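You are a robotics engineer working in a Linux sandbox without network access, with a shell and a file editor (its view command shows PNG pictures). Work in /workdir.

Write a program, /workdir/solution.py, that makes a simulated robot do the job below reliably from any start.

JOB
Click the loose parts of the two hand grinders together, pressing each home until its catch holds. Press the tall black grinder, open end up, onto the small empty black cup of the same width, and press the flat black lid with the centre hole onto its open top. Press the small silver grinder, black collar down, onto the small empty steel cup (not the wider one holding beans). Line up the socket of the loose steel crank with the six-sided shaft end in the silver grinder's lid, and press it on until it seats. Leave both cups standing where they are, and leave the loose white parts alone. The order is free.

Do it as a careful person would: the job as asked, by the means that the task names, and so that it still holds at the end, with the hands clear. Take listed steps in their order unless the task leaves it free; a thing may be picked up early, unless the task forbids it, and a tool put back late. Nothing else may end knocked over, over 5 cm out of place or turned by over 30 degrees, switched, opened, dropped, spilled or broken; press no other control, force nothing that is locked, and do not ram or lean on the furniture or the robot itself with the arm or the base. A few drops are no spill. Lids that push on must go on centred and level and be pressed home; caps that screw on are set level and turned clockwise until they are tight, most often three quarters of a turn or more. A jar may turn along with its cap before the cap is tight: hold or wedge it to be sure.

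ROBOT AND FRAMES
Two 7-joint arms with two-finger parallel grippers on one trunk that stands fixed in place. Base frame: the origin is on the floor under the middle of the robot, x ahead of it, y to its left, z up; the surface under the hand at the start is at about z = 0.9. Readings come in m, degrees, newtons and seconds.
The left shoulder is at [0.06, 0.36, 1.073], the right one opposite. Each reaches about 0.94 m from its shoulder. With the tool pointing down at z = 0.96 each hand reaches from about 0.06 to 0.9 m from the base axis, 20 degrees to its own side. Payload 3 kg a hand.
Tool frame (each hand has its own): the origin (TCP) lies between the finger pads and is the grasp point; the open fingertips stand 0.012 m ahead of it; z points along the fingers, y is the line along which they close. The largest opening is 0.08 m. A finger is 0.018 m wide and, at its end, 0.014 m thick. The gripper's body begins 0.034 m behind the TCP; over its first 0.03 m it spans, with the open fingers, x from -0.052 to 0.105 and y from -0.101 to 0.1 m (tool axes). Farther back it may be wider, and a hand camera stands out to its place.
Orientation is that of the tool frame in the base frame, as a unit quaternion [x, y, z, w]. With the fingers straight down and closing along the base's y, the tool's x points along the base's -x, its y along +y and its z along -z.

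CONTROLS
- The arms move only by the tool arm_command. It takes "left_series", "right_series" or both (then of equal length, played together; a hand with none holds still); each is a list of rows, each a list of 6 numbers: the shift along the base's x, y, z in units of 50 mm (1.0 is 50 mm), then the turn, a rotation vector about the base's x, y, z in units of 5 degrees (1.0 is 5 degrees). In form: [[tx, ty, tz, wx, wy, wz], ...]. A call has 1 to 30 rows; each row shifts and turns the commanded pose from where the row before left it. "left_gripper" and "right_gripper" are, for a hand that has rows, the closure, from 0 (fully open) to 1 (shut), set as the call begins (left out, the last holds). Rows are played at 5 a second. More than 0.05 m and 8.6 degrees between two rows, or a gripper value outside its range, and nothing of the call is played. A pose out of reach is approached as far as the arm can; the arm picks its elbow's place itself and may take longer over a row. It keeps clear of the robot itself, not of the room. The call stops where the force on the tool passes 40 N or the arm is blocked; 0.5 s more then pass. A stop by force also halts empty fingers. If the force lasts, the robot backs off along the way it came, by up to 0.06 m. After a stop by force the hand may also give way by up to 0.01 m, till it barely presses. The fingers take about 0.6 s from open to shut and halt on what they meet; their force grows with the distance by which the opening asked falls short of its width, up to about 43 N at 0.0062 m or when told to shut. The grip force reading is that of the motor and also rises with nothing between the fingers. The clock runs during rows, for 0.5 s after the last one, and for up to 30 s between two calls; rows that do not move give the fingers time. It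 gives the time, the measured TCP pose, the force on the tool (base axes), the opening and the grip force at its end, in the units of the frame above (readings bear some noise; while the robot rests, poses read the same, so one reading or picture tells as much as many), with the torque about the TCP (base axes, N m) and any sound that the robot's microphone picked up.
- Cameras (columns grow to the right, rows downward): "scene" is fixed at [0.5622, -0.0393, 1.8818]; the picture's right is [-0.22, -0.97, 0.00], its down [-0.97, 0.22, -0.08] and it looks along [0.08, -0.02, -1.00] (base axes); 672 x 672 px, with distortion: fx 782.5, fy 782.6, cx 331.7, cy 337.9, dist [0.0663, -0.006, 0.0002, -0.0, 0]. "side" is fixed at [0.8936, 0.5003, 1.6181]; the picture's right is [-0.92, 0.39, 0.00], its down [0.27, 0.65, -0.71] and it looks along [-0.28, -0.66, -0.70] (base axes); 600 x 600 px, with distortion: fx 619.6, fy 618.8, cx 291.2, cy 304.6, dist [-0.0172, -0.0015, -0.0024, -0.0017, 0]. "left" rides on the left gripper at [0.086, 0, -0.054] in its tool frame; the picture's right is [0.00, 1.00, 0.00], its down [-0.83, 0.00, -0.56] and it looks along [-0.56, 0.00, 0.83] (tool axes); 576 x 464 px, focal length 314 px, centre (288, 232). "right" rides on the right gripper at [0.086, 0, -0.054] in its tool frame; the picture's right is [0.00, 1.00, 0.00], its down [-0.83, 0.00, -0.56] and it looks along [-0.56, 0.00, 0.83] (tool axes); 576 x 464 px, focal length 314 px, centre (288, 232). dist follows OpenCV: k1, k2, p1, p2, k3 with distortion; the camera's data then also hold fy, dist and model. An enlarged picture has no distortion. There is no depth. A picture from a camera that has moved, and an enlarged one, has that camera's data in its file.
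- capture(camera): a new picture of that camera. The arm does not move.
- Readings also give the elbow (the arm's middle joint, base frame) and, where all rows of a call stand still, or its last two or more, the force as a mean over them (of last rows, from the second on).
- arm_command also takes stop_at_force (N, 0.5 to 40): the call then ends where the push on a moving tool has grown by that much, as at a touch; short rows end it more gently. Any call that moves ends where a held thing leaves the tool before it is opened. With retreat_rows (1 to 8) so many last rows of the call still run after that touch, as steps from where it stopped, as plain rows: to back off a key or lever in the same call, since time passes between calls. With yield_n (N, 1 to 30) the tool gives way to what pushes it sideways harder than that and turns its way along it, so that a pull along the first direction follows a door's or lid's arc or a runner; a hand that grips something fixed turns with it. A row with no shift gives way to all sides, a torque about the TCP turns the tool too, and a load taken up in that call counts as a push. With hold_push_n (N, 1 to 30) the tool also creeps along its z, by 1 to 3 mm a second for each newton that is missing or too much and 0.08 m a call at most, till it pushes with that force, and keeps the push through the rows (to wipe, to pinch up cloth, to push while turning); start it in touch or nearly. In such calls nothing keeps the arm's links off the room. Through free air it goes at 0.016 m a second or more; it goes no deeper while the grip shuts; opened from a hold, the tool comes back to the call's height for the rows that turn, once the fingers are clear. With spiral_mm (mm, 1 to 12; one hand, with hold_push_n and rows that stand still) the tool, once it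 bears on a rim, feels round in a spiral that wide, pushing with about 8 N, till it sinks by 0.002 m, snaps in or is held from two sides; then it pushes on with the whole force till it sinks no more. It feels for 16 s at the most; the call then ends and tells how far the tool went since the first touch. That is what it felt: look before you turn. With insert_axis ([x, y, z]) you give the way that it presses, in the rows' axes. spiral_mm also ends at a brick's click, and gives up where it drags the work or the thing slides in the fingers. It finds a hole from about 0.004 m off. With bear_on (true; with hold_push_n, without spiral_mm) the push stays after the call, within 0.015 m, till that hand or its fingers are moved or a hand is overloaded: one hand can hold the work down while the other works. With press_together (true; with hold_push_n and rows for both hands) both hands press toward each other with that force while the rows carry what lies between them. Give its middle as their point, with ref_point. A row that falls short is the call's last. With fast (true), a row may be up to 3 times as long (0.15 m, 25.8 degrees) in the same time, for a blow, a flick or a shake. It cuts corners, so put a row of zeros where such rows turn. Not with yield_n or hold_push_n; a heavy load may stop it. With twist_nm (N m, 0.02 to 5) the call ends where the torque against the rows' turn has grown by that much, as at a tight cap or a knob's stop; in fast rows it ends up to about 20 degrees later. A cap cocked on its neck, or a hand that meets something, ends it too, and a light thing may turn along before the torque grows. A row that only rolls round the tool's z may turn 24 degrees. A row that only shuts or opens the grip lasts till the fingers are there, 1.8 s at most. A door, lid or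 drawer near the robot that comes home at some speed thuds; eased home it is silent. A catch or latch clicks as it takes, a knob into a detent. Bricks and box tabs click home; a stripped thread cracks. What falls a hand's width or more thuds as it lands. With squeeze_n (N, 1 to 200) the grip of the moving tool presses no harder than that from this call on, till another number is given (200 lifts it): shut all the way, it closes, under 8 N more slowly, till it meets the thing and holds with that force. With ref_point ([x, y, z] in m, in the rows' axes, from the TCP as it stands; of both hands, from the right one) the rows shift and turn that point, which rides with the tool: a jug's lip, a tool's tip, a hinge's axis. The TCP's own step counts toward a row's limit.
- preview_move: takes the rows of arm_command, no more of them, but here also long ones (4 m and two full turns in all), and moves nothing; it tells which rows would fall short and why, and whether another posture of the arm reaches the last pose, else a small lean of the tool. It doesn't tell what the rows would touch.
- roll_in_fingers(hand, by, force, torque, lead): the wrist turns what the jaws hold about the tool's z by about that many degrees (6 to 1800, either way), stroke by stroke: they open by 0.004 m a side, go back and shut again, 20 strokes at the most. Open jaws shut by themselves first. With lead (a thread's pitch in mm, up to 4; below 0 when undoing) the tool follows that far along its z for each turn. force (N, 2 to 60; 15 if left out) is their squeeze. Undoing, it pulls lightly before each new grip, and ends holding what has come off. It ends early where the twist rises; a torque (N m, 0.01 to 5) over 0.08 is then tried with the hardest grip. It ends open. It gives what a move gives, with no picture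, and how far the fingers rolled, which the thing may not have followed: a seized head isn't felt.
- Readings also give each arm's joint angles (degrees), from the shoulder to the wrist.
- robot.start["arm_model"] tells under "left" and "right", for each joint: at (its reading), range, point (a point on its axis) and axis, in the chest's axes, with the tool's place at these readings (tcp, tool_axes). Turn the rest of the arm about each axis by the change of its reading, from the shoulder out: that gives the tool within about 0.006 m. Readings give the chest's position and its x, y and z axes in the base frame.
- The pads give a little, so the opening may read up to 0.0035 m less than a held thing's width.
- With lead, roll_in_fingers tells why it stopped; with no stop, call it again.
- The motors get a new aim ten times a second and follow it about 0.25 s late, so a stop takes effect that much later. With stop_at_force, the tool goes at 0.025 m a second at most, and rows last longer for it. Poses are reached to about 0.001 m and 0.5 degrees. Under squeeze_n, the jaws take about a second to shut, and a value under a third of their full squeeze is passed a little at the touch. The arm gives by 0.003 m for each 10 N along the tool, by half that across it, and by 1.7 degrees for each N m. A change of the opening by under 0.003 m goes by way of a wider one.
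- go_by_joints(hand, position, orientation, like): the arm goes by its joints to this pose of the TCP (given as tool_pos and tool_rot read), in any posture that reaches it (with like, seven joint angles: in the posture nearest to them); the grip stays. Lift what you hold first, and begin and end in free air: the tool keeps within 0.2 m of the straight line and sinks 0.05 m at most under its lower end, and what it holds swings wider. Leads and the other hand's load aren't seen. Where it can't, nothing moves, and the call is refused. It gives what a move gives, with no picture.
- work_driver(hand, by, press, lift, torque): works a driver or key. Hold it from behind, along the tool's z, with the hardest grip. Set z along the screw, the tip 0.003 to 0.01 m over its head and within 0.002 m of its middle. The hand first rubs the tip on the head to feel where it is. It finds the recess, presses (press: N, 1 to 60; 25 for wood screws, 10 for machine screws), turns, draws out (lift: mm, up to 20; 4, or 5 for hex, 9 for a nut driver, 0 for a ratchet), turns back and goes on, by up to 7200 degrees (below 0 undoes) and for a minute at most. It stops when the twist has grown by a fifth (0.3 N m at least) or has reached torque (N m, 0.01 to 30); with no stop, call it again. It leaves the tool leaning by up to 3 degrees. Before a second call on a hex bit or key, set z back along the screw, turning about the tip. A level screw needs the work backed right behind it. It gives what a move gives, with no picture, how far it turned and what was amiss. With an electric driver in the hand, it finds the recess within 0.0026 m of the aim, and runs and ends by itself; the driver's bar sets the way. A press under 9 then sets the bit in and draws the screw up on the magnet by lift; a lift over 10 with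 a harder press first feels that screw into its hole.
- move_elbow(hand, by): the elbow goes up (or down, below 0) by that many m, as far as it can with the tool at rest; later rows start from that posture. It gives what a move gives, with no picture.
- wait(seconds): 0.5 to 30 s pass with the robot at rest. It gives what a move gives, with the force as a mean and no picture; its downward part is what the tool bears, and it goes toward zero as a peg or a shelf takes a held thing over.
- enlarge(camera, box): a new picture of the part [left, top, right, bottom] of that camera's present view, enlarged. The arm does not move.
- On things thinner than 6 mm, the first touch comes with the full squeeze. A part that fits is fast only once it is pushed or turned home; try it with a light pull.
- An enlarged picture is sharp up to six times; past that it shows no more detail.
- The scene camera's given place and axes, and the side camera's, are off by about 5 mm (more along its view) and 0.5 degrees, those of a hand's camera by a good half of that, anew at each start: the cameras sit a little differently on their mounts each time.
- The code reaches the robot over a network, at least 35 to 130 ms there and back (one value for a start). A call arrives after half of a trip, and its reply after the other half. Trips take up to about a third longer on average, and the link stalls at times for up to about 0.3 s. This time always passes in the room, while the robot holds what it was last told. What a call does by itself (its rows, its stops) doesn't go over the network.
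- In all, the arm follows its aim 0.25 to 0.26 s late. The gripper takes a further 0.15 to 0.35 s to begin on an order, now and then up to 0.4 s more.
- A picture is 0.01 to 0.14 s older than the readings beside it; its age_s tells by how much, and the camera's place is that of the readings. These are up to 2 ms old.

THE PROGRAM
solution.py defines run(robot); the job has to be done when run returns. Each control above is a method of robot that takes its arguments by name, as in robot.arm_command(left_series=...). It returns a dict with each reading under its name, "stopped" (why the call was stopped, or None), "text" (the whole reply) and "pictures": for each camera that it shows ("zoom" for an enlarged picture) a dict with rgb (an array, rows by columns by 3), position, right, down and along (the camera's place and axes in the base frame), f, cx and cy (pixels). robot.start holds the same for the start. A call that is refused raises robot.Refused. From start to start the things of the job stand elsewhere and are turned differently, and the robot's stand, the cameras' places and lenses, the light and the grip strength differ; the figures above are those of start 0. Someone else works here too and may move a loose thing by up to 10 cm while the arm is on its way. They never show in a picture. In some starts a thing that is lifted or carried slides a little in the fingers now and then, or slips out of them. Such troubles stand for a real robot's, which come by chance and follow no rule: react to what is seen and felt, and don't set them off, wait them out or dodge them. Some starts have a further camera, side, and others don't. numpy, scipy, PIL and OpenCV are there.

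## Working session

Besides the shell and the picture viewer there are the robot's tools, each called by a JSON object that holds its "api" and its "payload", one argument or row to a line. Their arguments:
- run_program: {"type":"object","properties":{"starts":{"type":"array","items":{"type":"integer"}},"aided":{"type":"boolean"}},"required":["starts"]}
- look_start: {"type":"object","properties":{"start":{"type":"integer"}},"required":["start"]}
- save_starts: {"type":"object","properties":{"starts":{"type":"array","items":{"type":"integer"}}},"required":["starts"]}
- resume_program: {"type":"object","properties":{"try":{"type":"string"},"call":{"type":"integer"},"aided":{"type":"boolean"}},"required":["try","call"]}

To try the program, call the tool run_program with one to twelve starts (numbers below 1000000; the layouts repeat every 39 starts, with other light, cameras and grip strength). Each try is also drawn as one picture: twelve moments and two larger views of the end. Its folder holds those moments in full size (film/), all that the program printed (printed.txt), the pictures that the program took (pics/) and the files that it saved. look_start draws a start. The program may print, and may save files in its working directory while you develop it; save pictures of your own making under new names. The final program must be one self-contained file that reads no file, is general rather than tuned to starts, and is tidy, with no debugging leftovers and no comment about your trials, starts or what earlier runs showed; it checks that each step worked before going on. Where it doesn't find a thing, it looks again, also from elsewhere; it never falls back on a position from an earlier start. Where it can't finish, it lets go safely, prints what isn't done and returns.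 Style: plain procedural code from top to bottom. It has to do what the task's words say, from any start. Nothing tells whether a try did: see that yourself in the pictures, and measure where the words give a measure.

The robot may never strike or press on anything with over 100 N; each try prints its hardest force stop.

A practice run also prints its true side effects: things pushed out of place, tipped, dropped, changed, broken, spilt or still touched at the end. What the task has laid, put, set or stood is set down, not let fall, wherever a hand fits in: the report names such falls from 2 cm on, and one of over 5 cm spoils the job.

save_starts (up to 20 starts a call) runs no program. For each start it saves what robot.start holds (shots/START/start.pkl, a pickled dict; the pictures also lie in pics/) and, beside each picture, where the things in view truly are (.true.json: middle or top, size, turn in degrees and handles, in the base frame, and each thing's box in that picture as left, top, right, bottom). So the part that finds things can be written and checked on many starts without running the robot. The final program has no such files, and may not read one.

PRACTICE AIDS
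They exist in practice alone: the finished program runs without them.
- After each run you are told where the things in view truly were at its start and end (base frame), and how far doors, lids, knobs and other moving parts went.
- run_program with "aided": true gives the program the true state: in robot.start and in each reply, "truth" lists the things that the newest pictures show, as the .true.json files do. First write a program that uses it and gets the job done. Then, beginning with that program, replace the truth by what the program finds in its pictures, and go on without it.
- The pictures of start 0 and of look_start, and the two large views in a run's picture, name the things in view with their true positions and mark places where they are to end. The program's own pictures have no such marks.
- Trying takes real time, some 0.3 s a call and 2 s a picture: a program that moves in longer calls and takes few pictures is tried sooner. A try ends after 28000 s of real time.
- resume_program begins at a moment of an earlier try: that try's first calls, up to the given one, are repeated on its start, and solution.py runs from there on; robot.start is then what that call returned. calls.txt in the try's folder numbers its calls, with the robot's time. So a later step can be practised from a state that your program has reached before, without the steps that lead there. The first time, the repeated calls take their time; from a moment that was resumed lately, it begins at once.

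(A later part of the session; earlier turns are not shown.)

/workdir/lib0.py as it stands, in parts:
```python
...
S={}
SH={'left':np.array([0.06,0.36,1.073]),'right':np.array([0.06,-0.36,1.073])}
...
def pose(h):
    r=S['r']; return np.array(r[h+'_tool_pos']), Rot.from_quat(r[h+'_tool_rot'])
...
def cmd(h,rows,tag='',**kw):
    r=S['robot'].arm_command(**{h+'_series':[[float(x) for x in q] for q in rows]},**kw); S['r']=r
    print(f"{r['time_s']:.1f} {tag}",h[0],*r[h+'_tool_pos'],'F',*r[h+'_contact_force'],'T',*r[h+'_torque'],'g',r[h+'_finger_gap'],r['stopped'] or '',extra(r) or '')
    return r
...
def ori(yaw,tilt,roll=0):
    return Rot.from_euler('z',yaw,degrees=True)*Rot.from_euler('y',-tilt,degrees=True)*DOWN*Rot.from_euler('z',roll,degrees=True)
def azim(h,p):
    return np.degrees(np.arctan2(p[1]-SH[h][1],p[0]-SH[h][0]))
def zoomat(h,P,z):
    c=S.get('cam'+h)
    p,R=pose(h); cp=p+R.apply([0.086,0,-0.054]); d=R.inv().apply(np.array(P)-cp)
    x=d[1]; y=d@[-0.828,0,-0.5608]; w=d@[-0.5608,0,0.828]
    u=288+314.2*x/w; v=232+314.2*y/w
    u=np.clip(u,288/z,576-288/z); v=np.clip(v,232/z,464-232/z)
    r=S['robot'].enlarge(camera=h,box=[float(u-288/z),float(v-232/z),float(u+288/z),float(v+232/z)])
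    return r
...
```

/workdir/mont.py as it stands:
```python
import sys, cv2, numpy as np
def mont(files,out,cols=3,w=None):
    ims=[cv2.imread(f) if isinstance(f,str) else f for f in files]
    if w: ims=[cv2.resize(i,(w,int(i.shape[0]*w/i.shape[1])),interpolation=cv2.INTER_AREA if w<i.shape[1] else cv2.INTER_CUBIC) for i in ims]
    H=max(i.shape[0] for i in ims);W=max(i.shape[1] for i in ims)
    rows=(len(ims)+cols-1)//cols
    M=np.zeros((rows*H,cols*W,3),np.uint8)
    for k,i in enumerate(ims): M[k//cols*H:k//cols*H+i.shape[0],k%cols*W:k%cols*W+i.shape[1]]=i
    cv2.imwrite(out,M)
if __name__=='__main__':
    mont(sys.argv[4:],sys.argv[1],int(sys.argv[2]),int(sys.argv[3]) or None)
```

View /workdir/v/m1.png

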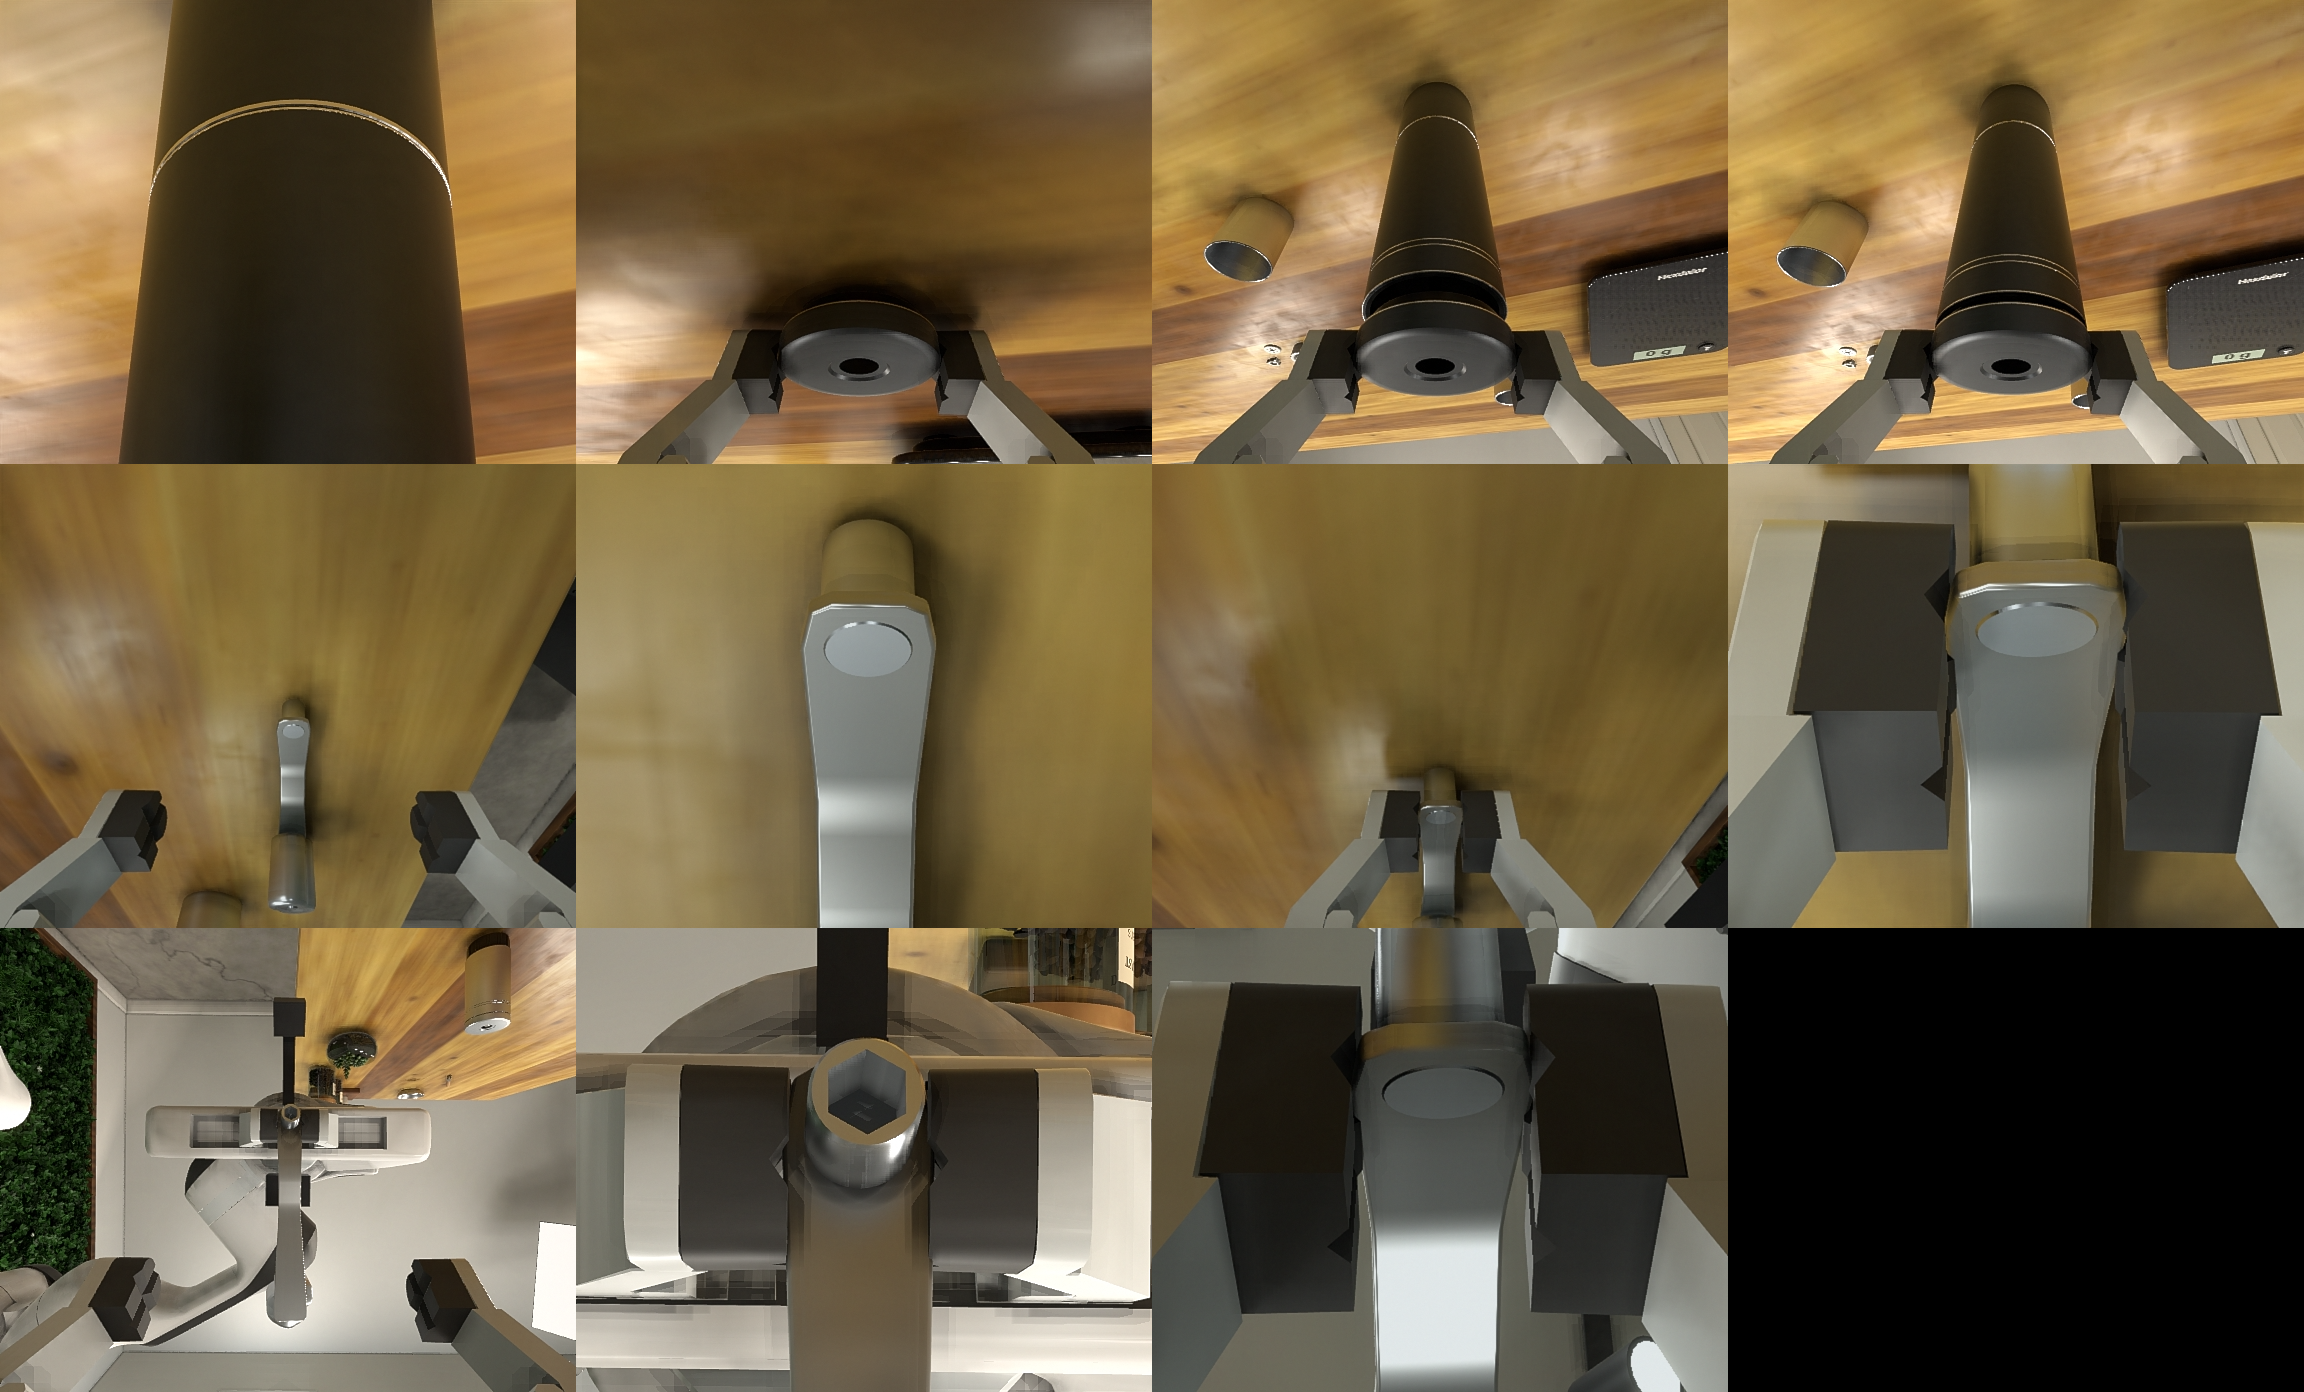

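```bash
cd /workdir; cat >> lib0.py <<'E'
def stretch(h,p,R):
    z=R.apply([0,0,1]); v=np.array(p)-0.207*z-SH[h]; a=v@z
    return np.hypot(a,np.sqrt(v@v-a*a)-0.088)
def yl(h):
    p,R=pose(h); y=R.apply([0,1,0]); yaw=np.degrees(np.arctan2(-y[0],y[1])); az=azim(h,p)
    yaw=az+(yaw-az+125)%360-125
    z=Rot.from_euler('z',-yaw,degrees=True).apply(R.apply([0,0,1]))
    return yaw,np.degrees(np.arctan2(z[0],-z[2]))
def go(h,p,yaw,lean,tag='go',**kw):
    p0,R0=pose(h); y0,l0=yl(h); d=np.array(p)-p0
    n=int(max(1,np.ceil(np.linalg.norm(d)/0.04),np.ceil(np.hypot(yaw-y0,lean-l0)/8)))
    rows=[];Rp=R0
    for k in range(1,n+1):
        Rk=ori(y0+(yaw-y0)*k/n,l0+(lean-l0)*k/n)
        rows.append(list(d/n/0.05)+list((Rk*Rp.inv()).as_rotvec(degrees=True)/5)); Rp=Rk
    rows.append([0]*6)
    for i in range(0,len(rows),30): r=cmd(h,rows[i:i+30],tag,**kw)
    return r
def viewpose(P,dist,yaw,lean,off=0):
    R=ori(yaw,lean); a=np.radians(34.1+off)
    return np.array(P)-R.apply(np.array([0.086,0,-0.054])+dist*np.array([-np.sin(a),0,np.cos(a)]))
def look(h,P,dist,dyaw,lean,off=0,size=0.04):
    yaw=azim(h,P)+dyaw; p=viewpose(P,dist,yaw,lean,off)
    s=stretch(h,p,ori(yaw,lean))
    if s>0.71: print('skip',s); return
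    go(h,p,yaw,lean,f'look{dyaw},{lean}')
    zoomat(h,P,float(np.clip(232/(314.2*size/dist),1,6)))
E
cat lib0.py > solution.py; cat >> solution.py <<'E'
def run(robot):
    S['robot']=robot; S['r']=robot.start
    T={t['name']:t for t in robot.start['truth']}
    h='right'
    for ax in range(3):
        out=[]
        for k in range(14):
            d=[0]*6; d[ax]=0.006 if k<9 else -0.006
            r=robot.arm_command(right_series=[d]); out.append(r['right_tool_pos'][ax])
        print(ax,out)
    S['r']=r; print(list(r.keys()))
    g=T['small coffee grinder']['centre']; P=[g[0],g[1],1.007]
    for a in [(0.2,0,0,0),(0.16,-50,10,10),(0.22,-80,-10,-15),(0.2,60,0,0),(0.16,110,-20,10),(0.22,180,-34,0),(0.14,180,-34,15),(0.16,150,-20,-10),(0.16,60,20,0),(0.18,0,25,0)]:
        look(h,P,*a)
    go(h,[0.6,-0.25,1.15],0,0)
    k=np.array(T['small grinder crank handle']['centre']); P=[k[0],k[1],0.92]
    for a in [(0.2,0,-25,0),(0.2,0,0,0),(0.2,0,25,0),(0.17,0,42,0)]:
        look(h,P,*a,size=0.055)
    go(h,[0.6,-0.25,1.15],0,0)
    P=[k[0],k[1]-0.045,0.915]
    for a in [(0.2,80,-30,0),(0.2,80,0,0),(0.17,80,20,0)]:
        look(h,P,*a,size=0.04)
    go(h,[0.6,-0.25,1.15],0,0)
    look(h,[g[0],g[1],0.915],0.2,0,42,size=0.04)
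    go(h,[0.5,-0.25,1.15],0,0)
    go(h,[0.55,-0.15,1.15],0,0)
    go('left',[0.55,0.15,1.25],-90,50)
    robot.capture(camera='left')
    go(h,[0.55,-0.15,1.15],90,0)
    robot.capture(camera='left')
E
```

```text
(no output)
```

{"api": "run_program", "payload": {
  "starts": [1],
  "aided": true
}}

```text
start 1: the program ran to its end; ended at 87 s after 85 calls; force stops 0; side effects: none; picture: runs/005_start1/film.png
truly, at the start (base frame, m): tall grinder catch cup middle [0.67, 0.304, 0.926], turned -69.0 degrees; tall coffee grinder middle [0.81, 0.01, 0.973], turned 90.0 degrees; small grinder catch cup middle [0.698, -0.343, 0.926], turned 19.0 degrees; small grinder hex drive middle [0.79, -0.25, 0.998], turned 90.0 degrees; small grinder lid middle [0.79, -0.25, 1.0], turned 90.0 degrees; small grinder crank handle middle [0.66, -0.131, 0.902], turned 90.0 degrees; small coffee grinder middle [0.79, -0.25, 0.961], turned 90.0 degrees; small grinder crank knob middle [0.66, -0.08, 0.923], turned to -0.0 degrees (shut 0.0, open 360.0); plunger middle [0.699, 0.455, 1.023], turned 110.0 degrees; tall grinder shaft middle [0.81, 0.01, 0.957], turned to -0.0 degrees (shut 0.0, open 360.0); tall grinder lid middle [0.77, 0.28, 0.906], turned 90.0 degrees; tall grinder ring burr middle [0.81, 0.01, 0.918], turned 90.0 degrees; tall grinder cone burr middle [0.81, 0.01, 0.918], turned 90.0 degrees; coffee press middle [0.69, 0.48, 0.986], turned 110.0 degrees; glass succulent planter middle [0.69, -0.56, 0.942], turned 90.0 degrees
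truly, at the end (base frame, m): tall grinder catch cup middle [0.67, 0.304, 0.926], turned -69.0 degrees; tall coffee grinder middle [0.81, 0.01, 0.973], turned 90.0 degrees; small grinder catch cup middle [0.698, -0.343, 0.926], turned 19.0 degrees; small grinder hex drive middle [0.79, -0.25, 0.998], turned 90.0 degrees; small grinder crank knob middle [0.66, -0.08, 0.923], turned to -0.0 degrees (shut 0.0, open 360.0); small grinder crank handle middle [0.66, -0.131, 0.902], turned 90.0 degrees; small grinder lid middle [0.79, -0.25, 1.0], turned 90.0 degrees; small coffee grinder middle [0.79, -0.25, 0.961], turned 90.0 degrees; small grinder shaft middle [0.79, -0.25, 0.945], turned to -0.0 degrees (shut 0.0, open 360.0); tall grinder shaft middle [0.81, 0.01, 0.957], turned to -0.0 degrees (shut 0.0, open 360.0); tall grinder ring burr middle [0.81, 0.01, 0.918], turned 90.0 degrees; tall grinder cone burr middle [0.81, 0.01, 0.918], turned 90.0 degrees; plunger middle [0.699, 0.455, 1.023], turned 110.0 degrees; tall grinder lid middle [0.77, 0.28, 0.906], turned 90.0 degrees; small grinder click washer middle [0.926, -0.141, 0.902], turned 105.0 degrees; coffee press middle [0.69, 0.48, 0.986], turned 110.0 degrees
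truly, parts that move: small grinder crank knob turns from 0 (shut) to 360 (open) degrees: -0 at the start, -0 to -0 on the way, -0 at the end; tall grinder shaft turns from 0 (shut) to 360 (open) degrees: -0 at the start, -0 to -0 on the way, -0 at the end; small grinder shaft turns from 0 (shut) to 360 (open) degrees: -0 at the start, -0 to -0 on the way, -0 at the end
718, 1.1718, 1.1718, 1.1718, 1.1732, 1.1731, 1.1731, 1.174, 1.1739, 1.1739, 1.1739, 1.1739, 1.1729, 1.1719]
['stopped', 'text', 'time_s', 'left_tool_pos', 'left_tool_rot', 'left_contact_force', 'left_torque', 'left_finger_gap', 'left_gripper_force', 'left_joint angles', 'left_elbow', 'right_tool_pos', 'right_tool_rot', 'right_contact_force', 'right_torque', 'right_finger_gap', 'right_gripper_force', 'right_joint angles', 'right_elbow', "right joints allow a turn about the tool's z of", 'chest position', 'chest axes', 'truth', 'pictures']
34.3 look0,0 r 0.7635 -0.2548 1.1174 F -0.3 -0.5 -0.3 T 0.03 0.01 0.0 g 0.0804  
36.5 look-50,10 r 0.7648 -0.2247 1.0644 F -0.1 0.3 0.0 T -0.02 0.01 0.0 g 0.0804  
skip 0.7278988926091793
40.2 look60,0 r 0.7788 -0.2763 1.1191 F 0.6 0.3 -0.2 T 0.02 -0.04 0.01 g 0.0804  
42.4 look110,-20 r 0.7924 -0.2523 1.0738 F -0.6 0.4 -0.1 T 0.05 0.01 0.0 g 0.0804  
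45.0 look180,-34 r 0.7496 -0.2545 1.1332 F 0.1 0.6 -0.4 T -0.02 0.0 0.01 g 0.0804  
46.4 look180,-34 r 0.7872 -0.2499 1.0492 F -0.5 0.8 -0.5 T 0.02 -0.03 -0.01 g 0.0804  
48.2 look150,-20 r 0.741 -0.2328 1.0857 F 0.6 0.0 0.0 T 0.02 0.0 -0.01 g 0.0804  
51.7 look60,20 r 0.7779 -0.2781 1.0785 F -0.2 -0.4 -0.4 T 0.01 0.0 0.04 g 0.0804  
54.1 look0,25 r 0.7375 -0.2587 1.088 F -0.8 -0.4 0.3 T -0.03 0.01 -0.01 g 0.0804  
55.7 go r 0.6011 -0.2489 1.1521 F 0.5 0.1 0.1 T -0.02 0.02 -0.01 g 0.0804  
57.7 look0,-25 r 0.6792 -0.1229 1.0298 F 0.7 0.4 0.0 T -0.04 0.0 0.0 g 0.0804  
59.3 look0,0 r 0.6372 -0.1401 1.0324 F 0.7 0.8 0.3 T 0.01 0.04 0.02 g 0.0804  
60.9 look0,25 r 0.5944 -0.1553 1.0094 F 0.6 0.1 -0.8 T -0.01 0.0 -0.01 g 0.0804  
62.4 look0,42 r 0.5984 -0.1554 0.9766 F 0.3 -0.4 1.3 T -0.02 0.05 0.03 g 0.0804  
64.4 go r 0.6019 -0.2485 1.1549 F 0.1 0.4 -0.1 T 0.05 0.01 0.0 g 0.0804  
67.7 look80,-30 r 0.6539 -0.1455 1.0205 F -0.6 -0.4 -0.5 T 0.0 0.02 -0.01 g 0.0804  
69.3 look80,0 r 0.6629 -0.201 1.028 F -0.4 0.2 -0.6 T 0.01 -0.02 0.01 g 0.0804  
70.8 look80,20 r 0.6665 -0.2143 0.9931 F -0.1 0.1 0.6 T 0.04 0.01 0.01 g 0.0804  
74.2 go r 0.6001 -0.2494 1.1492 F 0.8 -0.3 -0.1 T 0.02 0.02 0.03 g 0.0804  
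76.2 look0,42 r 0.6951 -0.265 0.9805 F 0.1 -0.3 0.2 T 0.02 -0.04 0.03 g 0.0804  
78.4 go r 0.4996 -0.2504 1.1513 F -0.9 0.5 -0.4 T -0.01 0.0 -0.02 g 0.0804  
79.9 go r 0.5512 -0.1486 1.1493 F 0.3 -0.5 -0.4 T 0.01 -0.03 0.03 g 0.0804  
83.2 go l 0.5498 0.1493 1.2486 F -0.8 0.3 0.4 T 0.01 -0.03 0.03 g 0.0803  
86.4 go r 0.551 -0.1496 1.1495 F -0.1 -0.5 -0.3 T 0.03 0.01 0.01 g 0.0804
```

```bash
cd /workdir; head -3 runs/005_start1/printed.txt; ls runs/005_start1/pics/*.png | grep -v '000_' | xargs -n1 basename | tr '\n' ' '; python3 mont.py v/m1.png 5 400 $(ls runs/005_start1/pics/*.png | grep -v '000_\|scene')
```

```text
0 [0.5773, 0.5778, 0.5778, 0.5778, 0.5778, 0.5789, 0.5794, 0.5802, 0.5802, 0.5802, 0.5795, 0.5795, 0.5786, 0.5782]
1 [-0.2511, -0.2502, -0.2499, -0.2495, -0.2485, -0.2481, -0.2481, -0.2487, -0.2474, -0.2474, -0.2479, -0.2487, -0.2486, -0.2497]
2 [1.1718, 1.1718, 1.1718, 1.1718, 1.1732, 1.1731, 1.1731, 1.174, 1.1739, 1.1739, 1.1739, 1.1739, 1.1729, 1.1719]
050_zoom.png 052_zoom.png 055_zoom.png 057_zoom.png 059_zoom.png 062_zoom.png 064_zoom.png 067_zoom.png 069_zoom.png 073_zoom.png 075_zoom.png 077_zoom.png 079_zoom.png 083_zoom.png 085_zoom.png 088_zoom.png 092_zoom.png 097_left.png 099_left.png 
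```

View /workdir/v/m1.png

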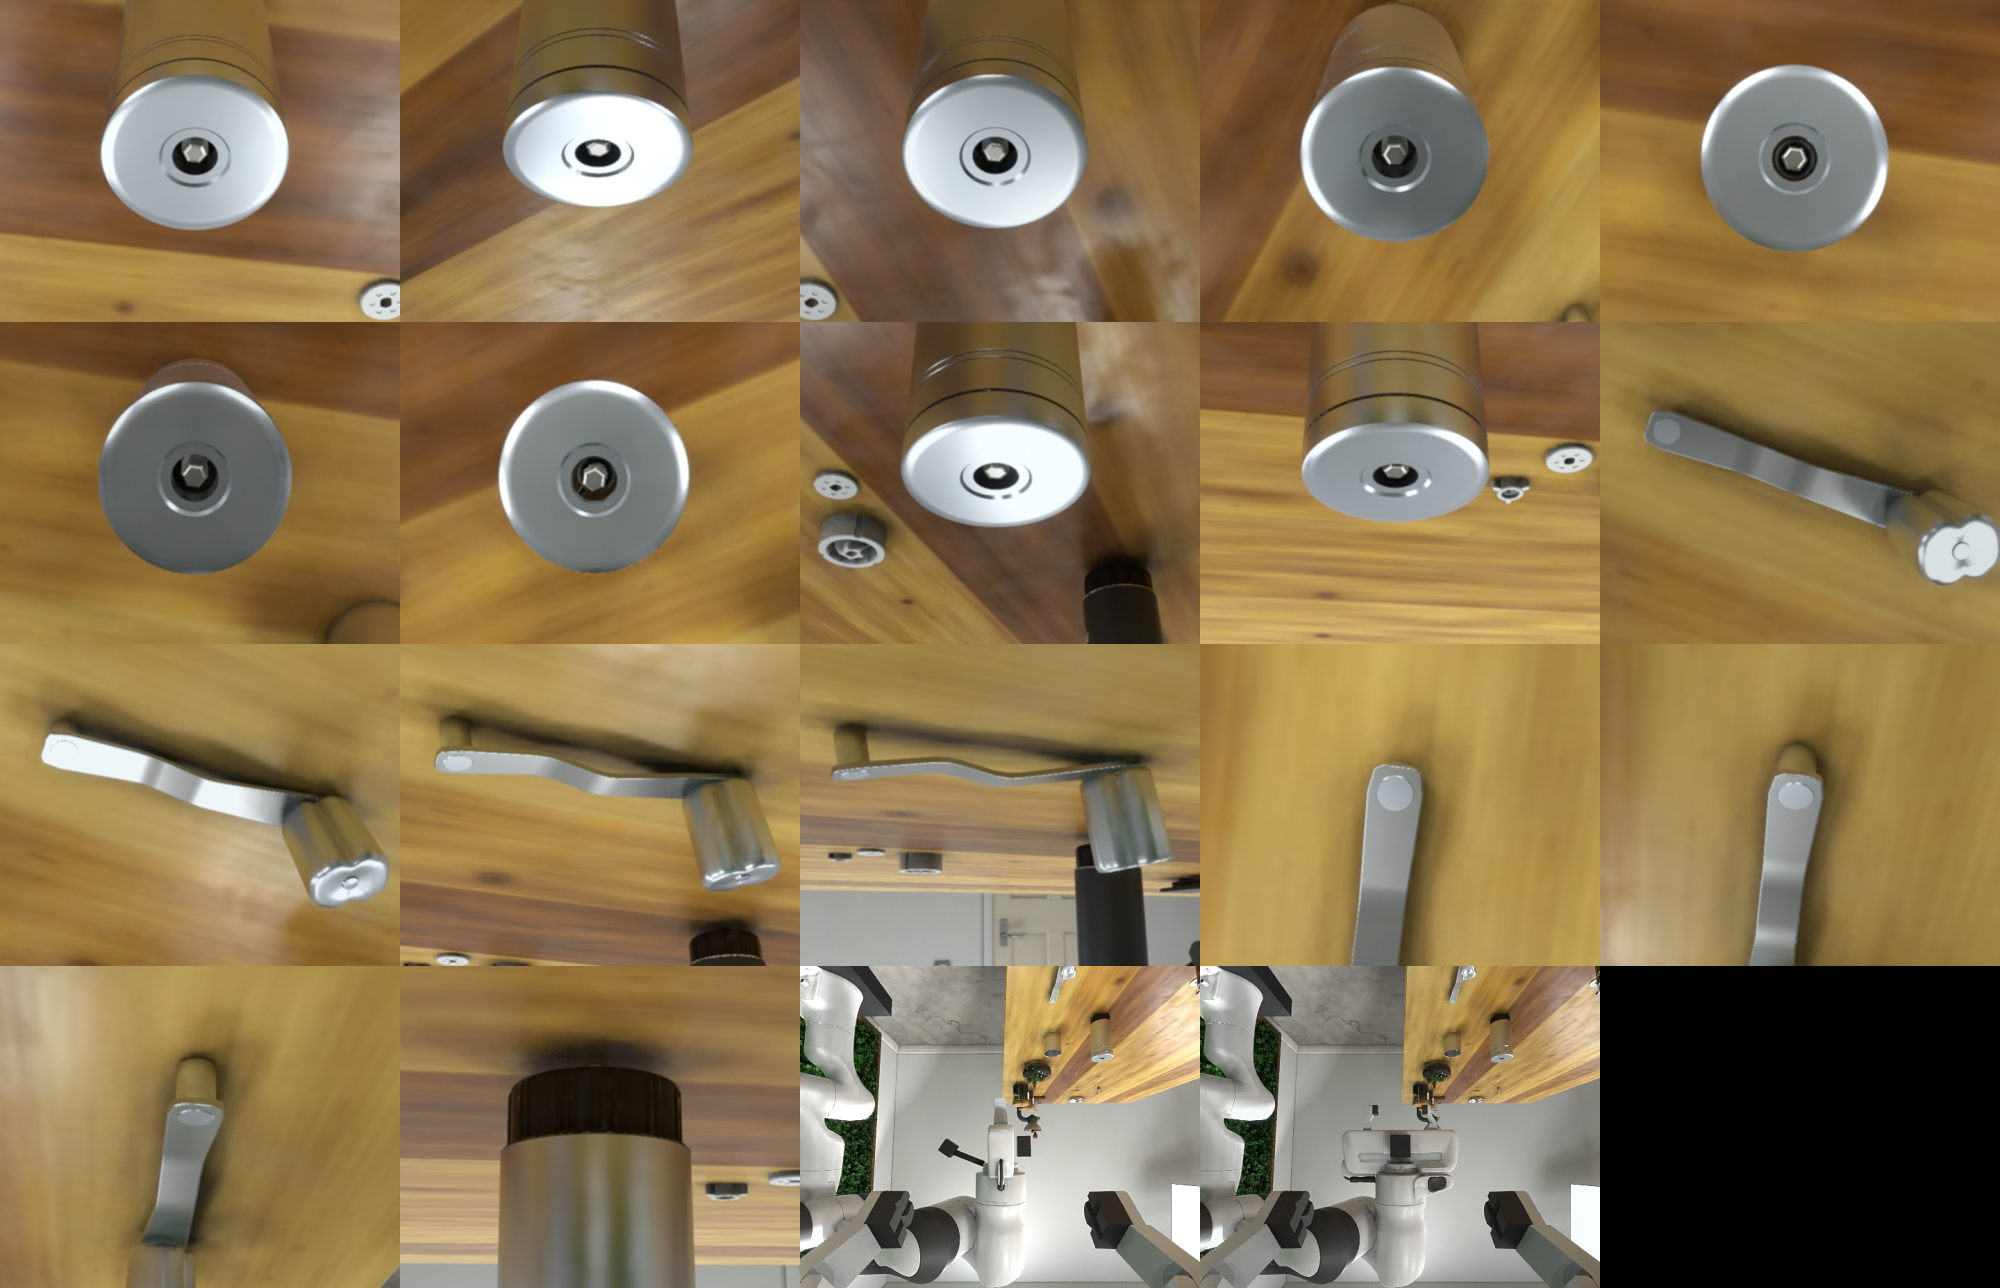

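```bash
cd /workdir; cat > dev.py <<'E'
import numpy as np, cv2, json, glob, pickle
from scipy.spatial.transform import Rotation as Rot
from scipy.optimize import least_squares
from scipy.ndimage import map_coordinates, gaussian_filter1d
np.set_printoptions(precision=4,suppress=True,linewidth=200)
def load(f):
    f=f.replace('.png','')
    d={k:(np.array(v) if isinstance(v,list) else v) for k,v in json.load(open(f+'.json')).items()}
    d['rgb']=cv2.imread(f+'.png')[:,:,::-1].copy(); return d
def axes(p):
    A=np.array([p['right'],p['down'],p['along']]).T
    u,s,vt=np.linalg.svd(A); return u@vt
def proj(p,P,cal=np.zeros(6),fs=1):
    A=axes(p); c=p['position']+A@cal[:3]; A=A@Rot.from_rotvec(cal[3:6]).as_matrix()
    q=(np.asarray(P)-c)@A
    return q[...,:2]/q[...,2:]*p['f']*fs+[p['cx']-.5,p['cy']-.5]
def circ(c,r,n=90):
    a=np.arange(n)*2*np.pi/n; return np.array(c)+r*np.c_[np.cos(a),np.sin(a),0*a]
def chroma(rgb):
    x=cv2.GaussianBlur(rgb.astype(np.float32),(0,0),1); return (x[...,0]-x[...,2])/(x.max(2)+25)
E
cat > t3.py <<'E'
from dev import *
fs=[f'runs/005_start1/pics/{n:03d}_zoom' for n in (50,52,55,57,59,62,64,67,69)]
ps=[load(f) for f in fs]
print([(p['f'],p['cx'],p['cy']) for p in ps])
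def edges(p,uv,w,img,sign):
    t=np.roll(uv,-1,0)-np.roll(uv,1,0); n=np.c_[t[:,1],-t[:,0]]; n/=np.linalg.norm(n,axis=1)[:,None]
    if np.mean(np.sum(n*(uv-uv.mean(0)),1))<0:n=-n
    s=np.arange(-w,w+.1,.25); S=uv[:,None]+s[None,:,None]*n[:,None]
    v=map_coordinates(img,[S[...,1],S[...,0]],order=1,mode='nearest')
    g=gaussian_filter1d(v,4,axis=1,order=1)*sign
    return uv+s[g.argmax(1)][:,None]*n,n
for name,r0,z0 in (('outer',0.023,1.0055),('hole',0.0058,1.006)):
  for usef in (0,1):
    x=np.r_[0.79,-0.25,z0,r0,np.zeros(6),0]
    if name=='hole': x[4:10]=xo[4:10]
    for w in ((50,20,8,5) if name=='outer' else (8,5,4)):
        E=[edges(p,proj(p,circ(x[:3],x[3]),x[4:],1+x[10]),w,chroma(p['rgb']) if name=='outer' else p['rgb'].mean(2),1) for p in ps]
        def res(x): return np.concatenate([np.sum((proj(p,circ(x[:3],x[3]),x[4:],1+x[10])-e)*n,1) for p,(e,n) in zip(ps,E)]+[[x[10]*(1 if usef else 1e6)]])
        x=least_squares(res,x,loss='soft_l1',f_scale=.5,x_scale=1e-3).x
    if name=='outer' and not usef: xo=x
    print(name,(x*1000).round(2))
    R=res(x)[:-1].reshape(len(ps),-1)
    if not usef:
      for p,r,(e,n) in zip(ps,R,E):
        A=np.c_[n,np.ones(len(n))]; s=least_squares(lambda s:A@s-r,np.zeros(3),loss='soft_l1',f_scale=.5).x
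        d=np.linalg.norm(p['position']-x[:3]); print('   ',(s*d/p['f']*1000).round(2),np.median(abs(A@s-r)).round(2))
E
python3 t3.py
```

```text
[(1159.9, 283.2, 221.8), (928.1, 303.7, 79.2), (1160.2, 291.3, 218.0), (928.1, 283.0, 71.2), (1275.6, 275.8, 227.7), (812.0, 285.5, 4.5), (927.7, 298.8, 399.5), (928.1, 294.8, 230.4), (1043.7, 284.2, 236.5)]
outer [ 789.42 -249.05 1005.74   23.37    0.67    1.08    0.63    3.97    2.96    0.7     0.  ]
    [ 0.03 -0.15 -0.05] 0.29
    [ 0.13  0.06 -0.01] 0.38
    [-0.15  0.02  0.03] 0.32
    [0.15 0.04 0.05] 0.3
    [ 0.02 -0.   -0.01] 0.3
    [-0.13 -0.02  0.06] 0.31
    [0.03 0.06 0.  ] 0.34
    [-0.07 -0.19 -0.01] 0.17
    [ 0.    0.14 -0.03] 0.24
outer [ 789.42 -249.06 1005.72   23.34    0.64    1.1    -0.41    4.05    3.11    0.74    7.42]
hole [ 789.34 -249.04 1005.37    5.64    0.57    1.23    1.04    5.19    3.39    0.67   -0.  ]
    [ 0.03 -0.12 -0.02] 0.1
    [0.04 0.06 0.02] 0.08
    [-0.15  0.08  0.  ] 0.12
    [ 0.11  0.06 -0.05] 0.15
    [ 0.03 -0.01  0.03] 0.17
    [-0.11 -0.07 -0.07] 0.14
    [-0.04  0.23  0.17] 0.46
    [-0.01 -0.13  0.03] 0.12
    [0.01 0.06 0.01] 0.12
hole [ 789.35 -249.05 1005.41    5.66    0.56    1.3     4.91    5.6     3.57    0.9   -26.  ]
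```

```bash
cd /workdir; cat > t4.py <<'E'
from dev import *
from mont import mont
cal=np.array([0.62,1.15,0.8,4.4,3.1,0.7])/1000
L=lambda n: load(f'runs/005_start1/pics/{n:03d}_zoom')
# cap centre by triangulation
def ortho(p,O,U,V,ur,vr,s=12):
    u=np.arange(ur[0]*s,ur[1]*s)/s/1000; v=np.arange(vr[1]*s,vr[0]*s,-1)/s/1000
    P=O+u[None,:,None]*U+v[:,None,None]*V
    uv=proj(p,P,cal).astype(np.float32)
    im=cv2.remap(p['rgb'][:,:,::-1].copy(),uv[...,0],uv[...,1],cv2.INTER_CUBIC)
    for a in range(ur[0],ur[1]):
        if a%5==0:
            cv2.line(im,((a-ur[0])*s,0),((a-ur[0])*s,12),(255,0,0),1); cv2.putText(im,str(a),((a-ur[0])*s-8,24),0,.4,(255,0,0))
            for b in range(vr[0],vr[1]):
                if b%5==0: cv2.circle(im,((a-ur[0])*s,(vr[1]-b)*s),1,(0,0,255),-1)
    for b in range(vr[0],vr[1]):
        if b%5==0: cv2.putText(im,str(b),(0,(vr[1]-b)*s+4),0,.4,(255,0,0))
    return im
def edges(p,uv,w,img):
    t=np.roll(uv,-1,0)-np.roll(uv,1,0); n=np.c_[t[:,1],-t[:,0]]; n/=np.linalg.norm(n,axis=1)[:,None]
    s=np.arange(-w,w+.1,.25); S=uv[:,None]+s[None,:,None]*n[:,None]
    v=map_coordinates(img,[S[...,1],S[...,0]],order=1,mode='nearest')
    g=abs(gaussian_filter1d(v,4,axis=1,order=1))
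    return uv+s[g.argmax(1)][:,None]*n,n
ps=[L(n) for n in (73,77,83,85,88)]
px=np.array([[1665-1600,431-322],[455-400,762-644],[1394-1200,793-644],[1795-1600,795-644],[195,1116-966]])*1.44
O=least_squares(lambda O:np.concatenate([proj(p,O,cal)-q for p,q in zip(ps,px)]),[0.66,-0.176,0.917]).x; print(O)
R=Rot.from_euler('z',90,degrees=True)*Rot.from_euler('y',11.4,degrees=True); X,Y,Z=R.as_matrix().T
x=np.r_[O,0.0045]
for w in (5,3,2):
    f=lambda x,p:proj(p,R.apply(circ([0,0,0],x[3]))+x[:3],cal)
    E=[edges(p,f(x,p),w,p['rgb'].mean(2)) for p in ps]
    r=least_squares(lambda x:np.concatenate([np.sum((f(x,p)-e)*n,1) for p,(e,n) in zip(ps,E)]),x,loss='soft_l1',f_scale=.5,x_scale=1e-3); x=r.x
print(x*1000,np.median(abs(r.fun))); O=x[:3]
ims=[ortho(L(73),O,X,Y,(-12,112),(-14,14)),ortho(L(79),O,X,Z,(-12,112),(-22,50)),ortho(L(79),O-0.006*Y*-1,X,Z,(-12,112),(-12,14))]
cv2.imwrite('v/m1.png',np.vstack(ims))
E
python3 t4.py
```

```text
[ 0.6594 -0.1779  0.915 ]
[ 659.2947 -177.5456  915.2069    4.3935] 0.29175304714594585
```

View /workdir/v/m1.png

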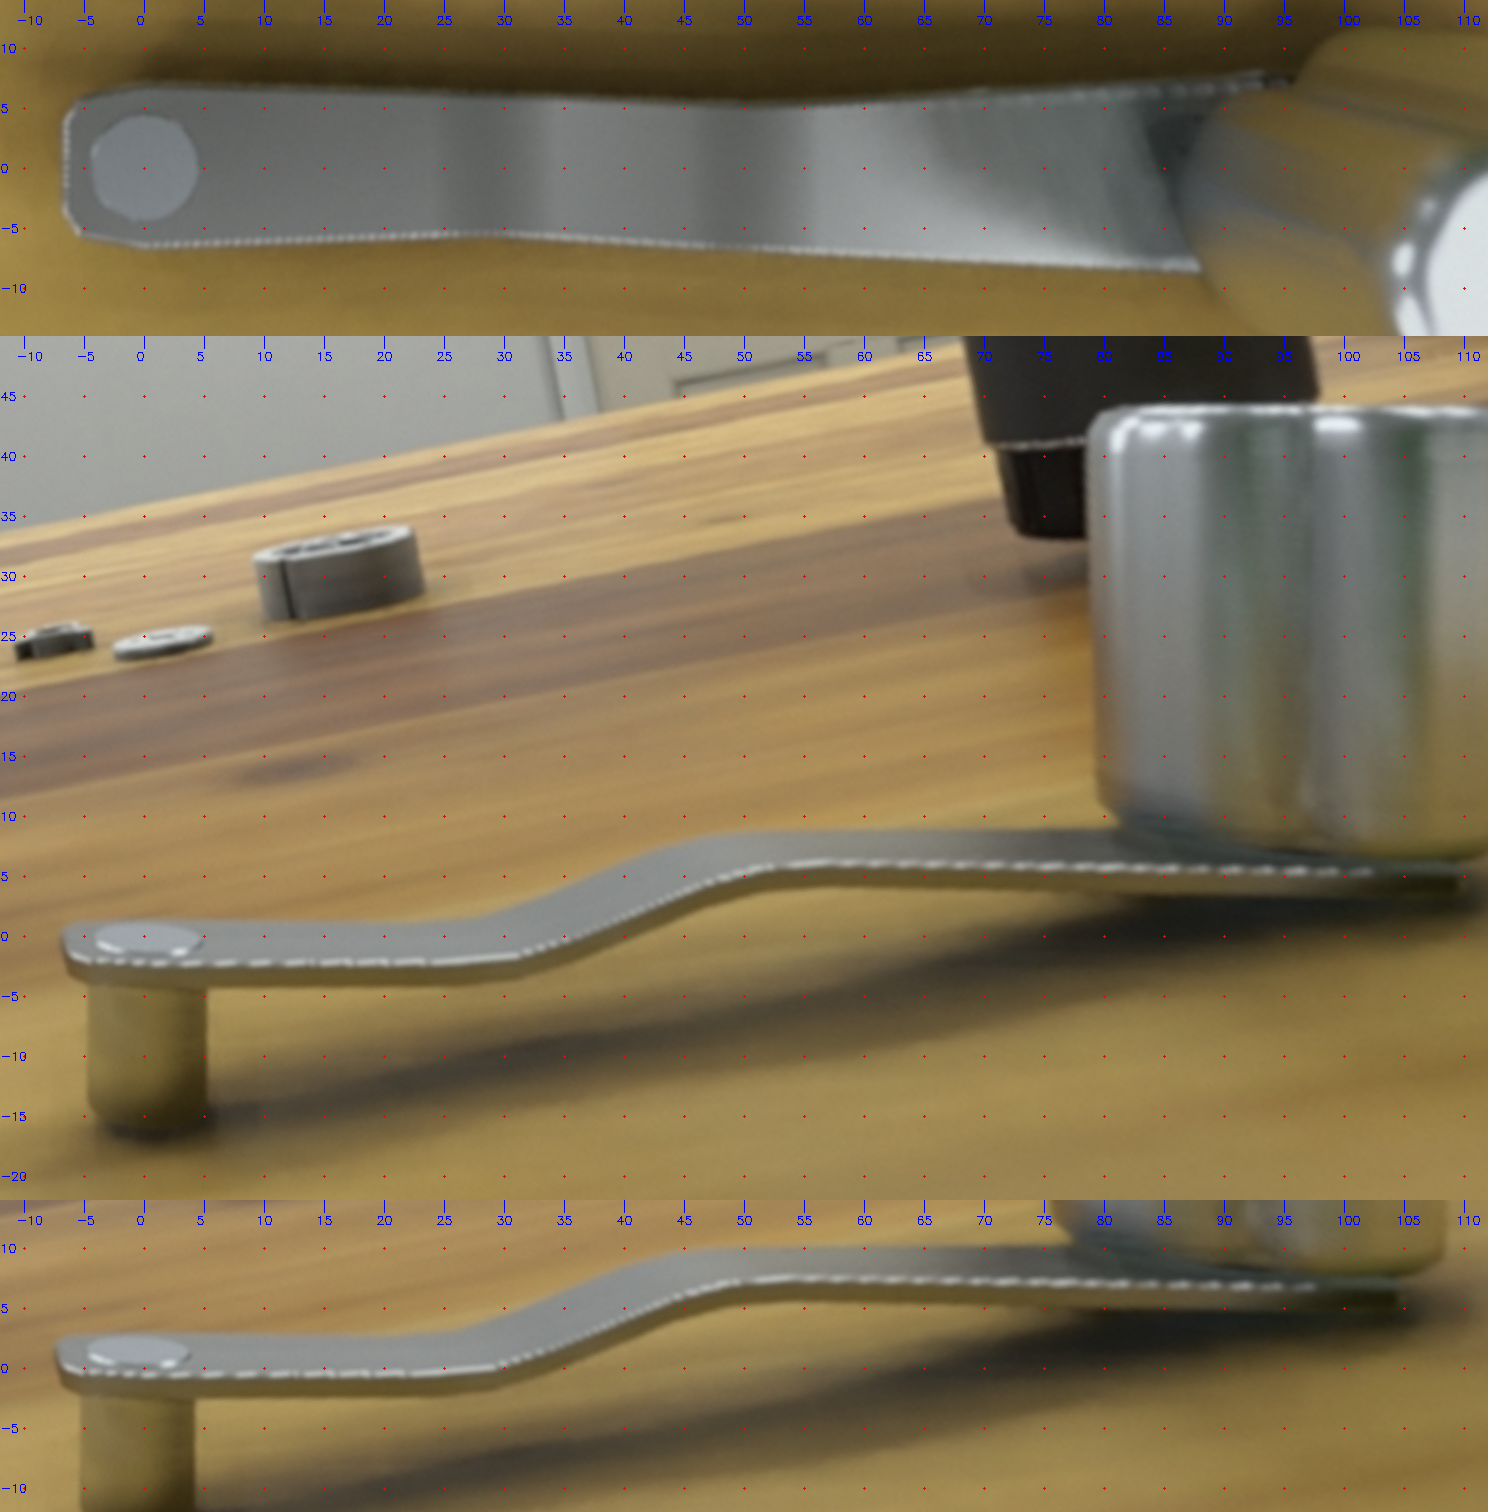

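```bash
cd /workdir; cat > t5.py <<'E'
from dev import *
tp=[list(map(float,l.split()[3:6])) for l in open('runs/005_start1/printed.txt') if ' look' in l]
ns=[50,52,55,57,59,62,64,67,69,73,75,77,79,83,85,88,92]
a=np.radians(34.11); M=np.array([[0,1,0],[-np.cos(a),0,-np.sin(a)],[-np.sin(a),0,np.cos(a)]]).T
o=[]
for n,t in zip(ns,tp):
    p=load(f'runs/005_start1/pics/{n:03d}_zoom'); R=axes(p)@M.T
    o.append((p['position']-t)@R*1000)
print(np.mean(o,0),np.std(o,0))
for i in range(8):
    s=pickle.load(open(f'shots/{i}/start.pkl','rb'))
    for h in('left','right'):
        p=s['pictures'][h]; Rt=Rot.from_quat(s[h+'_tool_rot']).as_matrix()
        m=s['arm_model'][h]
        print(i,h,((p['position']-s[h+'_tool_pos'])@Rt*1000).round(1),Rot.from_matrix(Rt.T@axes(p)@M.T).as_rotvec(degrees=True).round(2),p['f'],(np.array(m['tcp'])+s['chest position']-s[h+'_tool_pos'])*1000,s['chest position'])
E
python3 t5.py
```

```text
[ 86.0487   0.4983 -54.5771] [0.7186 0.6464 0.2565]
0 left [ 85.8  -0.6 -53.9] [-0.08  0.   -0.05] 314.2 [0.  0.  0.2] [-0.0001, 0.0002, 1.0731]
0 right [ 85.3   0.4 -54.3] [-0.07  0.   -0.02] 314.2 [-0.1  0.1  0.1] [-0.0001, 0.0002, 1.0731]
1 left [ 85.9   0.7 -54. ] [ 0.06 -0.09 -0.1 ] 314.2 [0.  0.  0.2] [0.0, -0.0, 1.073]
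1 right [ 87.    0.7 -54.2] [ 0.05 -0.09 -0.08] 314.2 [-0.1 -0.1  0. ] [0.0, -0.0, 1.073]
2 left [ 86.   -0.5 -53.9] [ 0.1  -0.16  0.  ] 314.2 [ 0.2 -0.1 -0.1] [0.0001, -0.0, 1.0729]
2 right [ 85.4  -0.3 -54.1] [ 0.08 -0.16  0.  ] 314.2 [ 0.1 -0.1 -0.2] [0.0001, -0.0, 1.0729]
3 left [ 86.4  -0.2 -53.9] [ 0.03 -0.13  0.05] 314.2 [0.  0.1 0. ] [-0.0001, -0.0, 1.073]
3 right [ 85.8  -1.  -54.4] [ 0.05 -0.11  0.03] 314.2 [-0.2 -0.3  0. ] [-0.0001, -0.0, 1.073]
4 left [ 86.5  -0.6 -54. ] [ 0.04 -0.12 -0.1 ] 314.2 [ 0.1 -0.4  0. ] [0.0, -0.0, 1.0729]
4 right [ 85.8  -1.1 -54.4] [ 0.05 -0.11 -0.09] 314.2 [-0.1 -0.1 -0.1] [0.0, -0.0, 1.0729]
5 left [ 86.2   0.4 -53.7] [ 0.01 -0.09  0.  ] 314.2 [-0.2 -0.2 -0.1] [-0.0001, -0.0001, 1.0729]
5 right [ 87.3   0.5 -54.1] [ 0.02 -0.1  -0.01] 314.2 [-0.1  0.  -0.2] [-0.0001, -0.0001, 1.0729]
6 left [ 86.6  -0.5 -53.7] [-0.06 -0.09  0.01] 314.2 [ 0.  -0.2  0. ] [-0.0001, 0.0001, 1.0731]
6 right [ 85.4  -0.6 -54.2] [-0.06 -0.1   0.01] 314.2 [-0.1  0.1  0.1] [-0.0001, 0.0001, 1.0731]
7 left [ 86.1   0.1 -54. ] [ 0.01 -0.11 -0.08] 314.2 [ 0.1 -0.3  0.2] [0.0001, 0.0, 1.0731]
7 right [ 86.6   0.5 -54.2] [ 0.02 -0.09 -0.1 ] 314.2 [ 0.1 -0.2  0.1] [0.0001, 0.0, 1.0731]
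```

```bash
cd /workdir; cat > t5.py <<'E'
from dev import *
tp=[list(map(float,l.split()[3:6])) for l in open('runs/005_start1/printed.txt') if ' look' in l]
ns=[50,52,55,57,59,62,64,67,69,73,75,77,79,83,85,88,92]
a=np.radians(34.11); M=np.array([[0,1,0],[-np.cos(a),0,-np.sin(a)],[-np.sin(a),0,np.cos(a)]]).T
D=[];Rs=[]
for n,t in zip(ns,tp):
    p=load(f'runs/005_start1/pics/{n:03d}_zoom'); R=axes(p)@M.T
    D.append((p['position']-t)*1000); Rs.append(R)
A=np.vstack([np.c_[R,np.eye(3)] for R in Rs]); x=np.linalg.lstsq(A,np.concatenate(D),rcond=None)[0]; print(x)
print(np.c_[tp,(np.concatenate(D)-A@x).reshape(-1,3)].round(2))
E
python3 t5.py
```

```text
[ 86.126   -0.0344 -54.4751  -0.8339   0.7265  -0.0707]
[[ 0.76 -0.25  1.12 -0.13  0.2   0.17]
 [ 0.76 -0.22  1.06 -0.1  -0.16 -0.06]
 [ 0.78 -0.28  1.12 -0.1   0.22  0.02]
 [ 0.79 -0.25  1.07  0.15  0.02 -0.11]
 [ 0.75 -0.25  1.13  0.15  0.2  -0.07]
 [ 0.79 -0.25  1.05 -0.01 -0.19  0.04]
 [ 0.74 -0.23  1.09  0.12 -0.23  0.07]
 [ 0.78 -0.28  1.08  0.13 -0.09  0.06]
 [ 0.74 -0.26  1.09 -0.16  0.13 -0.16]
 [ 0.68 -0.12  1.03 -0.03 -0.09 -0.18]
 [ 0.64 -0.14  1.03  0.47 -0.24  0.01]
 [ 0.59 -0.16  1.01 -0.13 -0.25  0.19]
 [ 0.6  -0.16  0.98  0.02  0.01  0.02]
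 [ 0.65 -0.15  1.02  0.11 -0.02 -0.04]
 [ 0.66 -0.2   1.03  0.07  0.06 -0.04]
 [ 0.67 -0.21  0.99 -0.35  0.18  0.12]
 [ 0.7  -0.26  0.98 -0.2   0.23 -0.05]]
```

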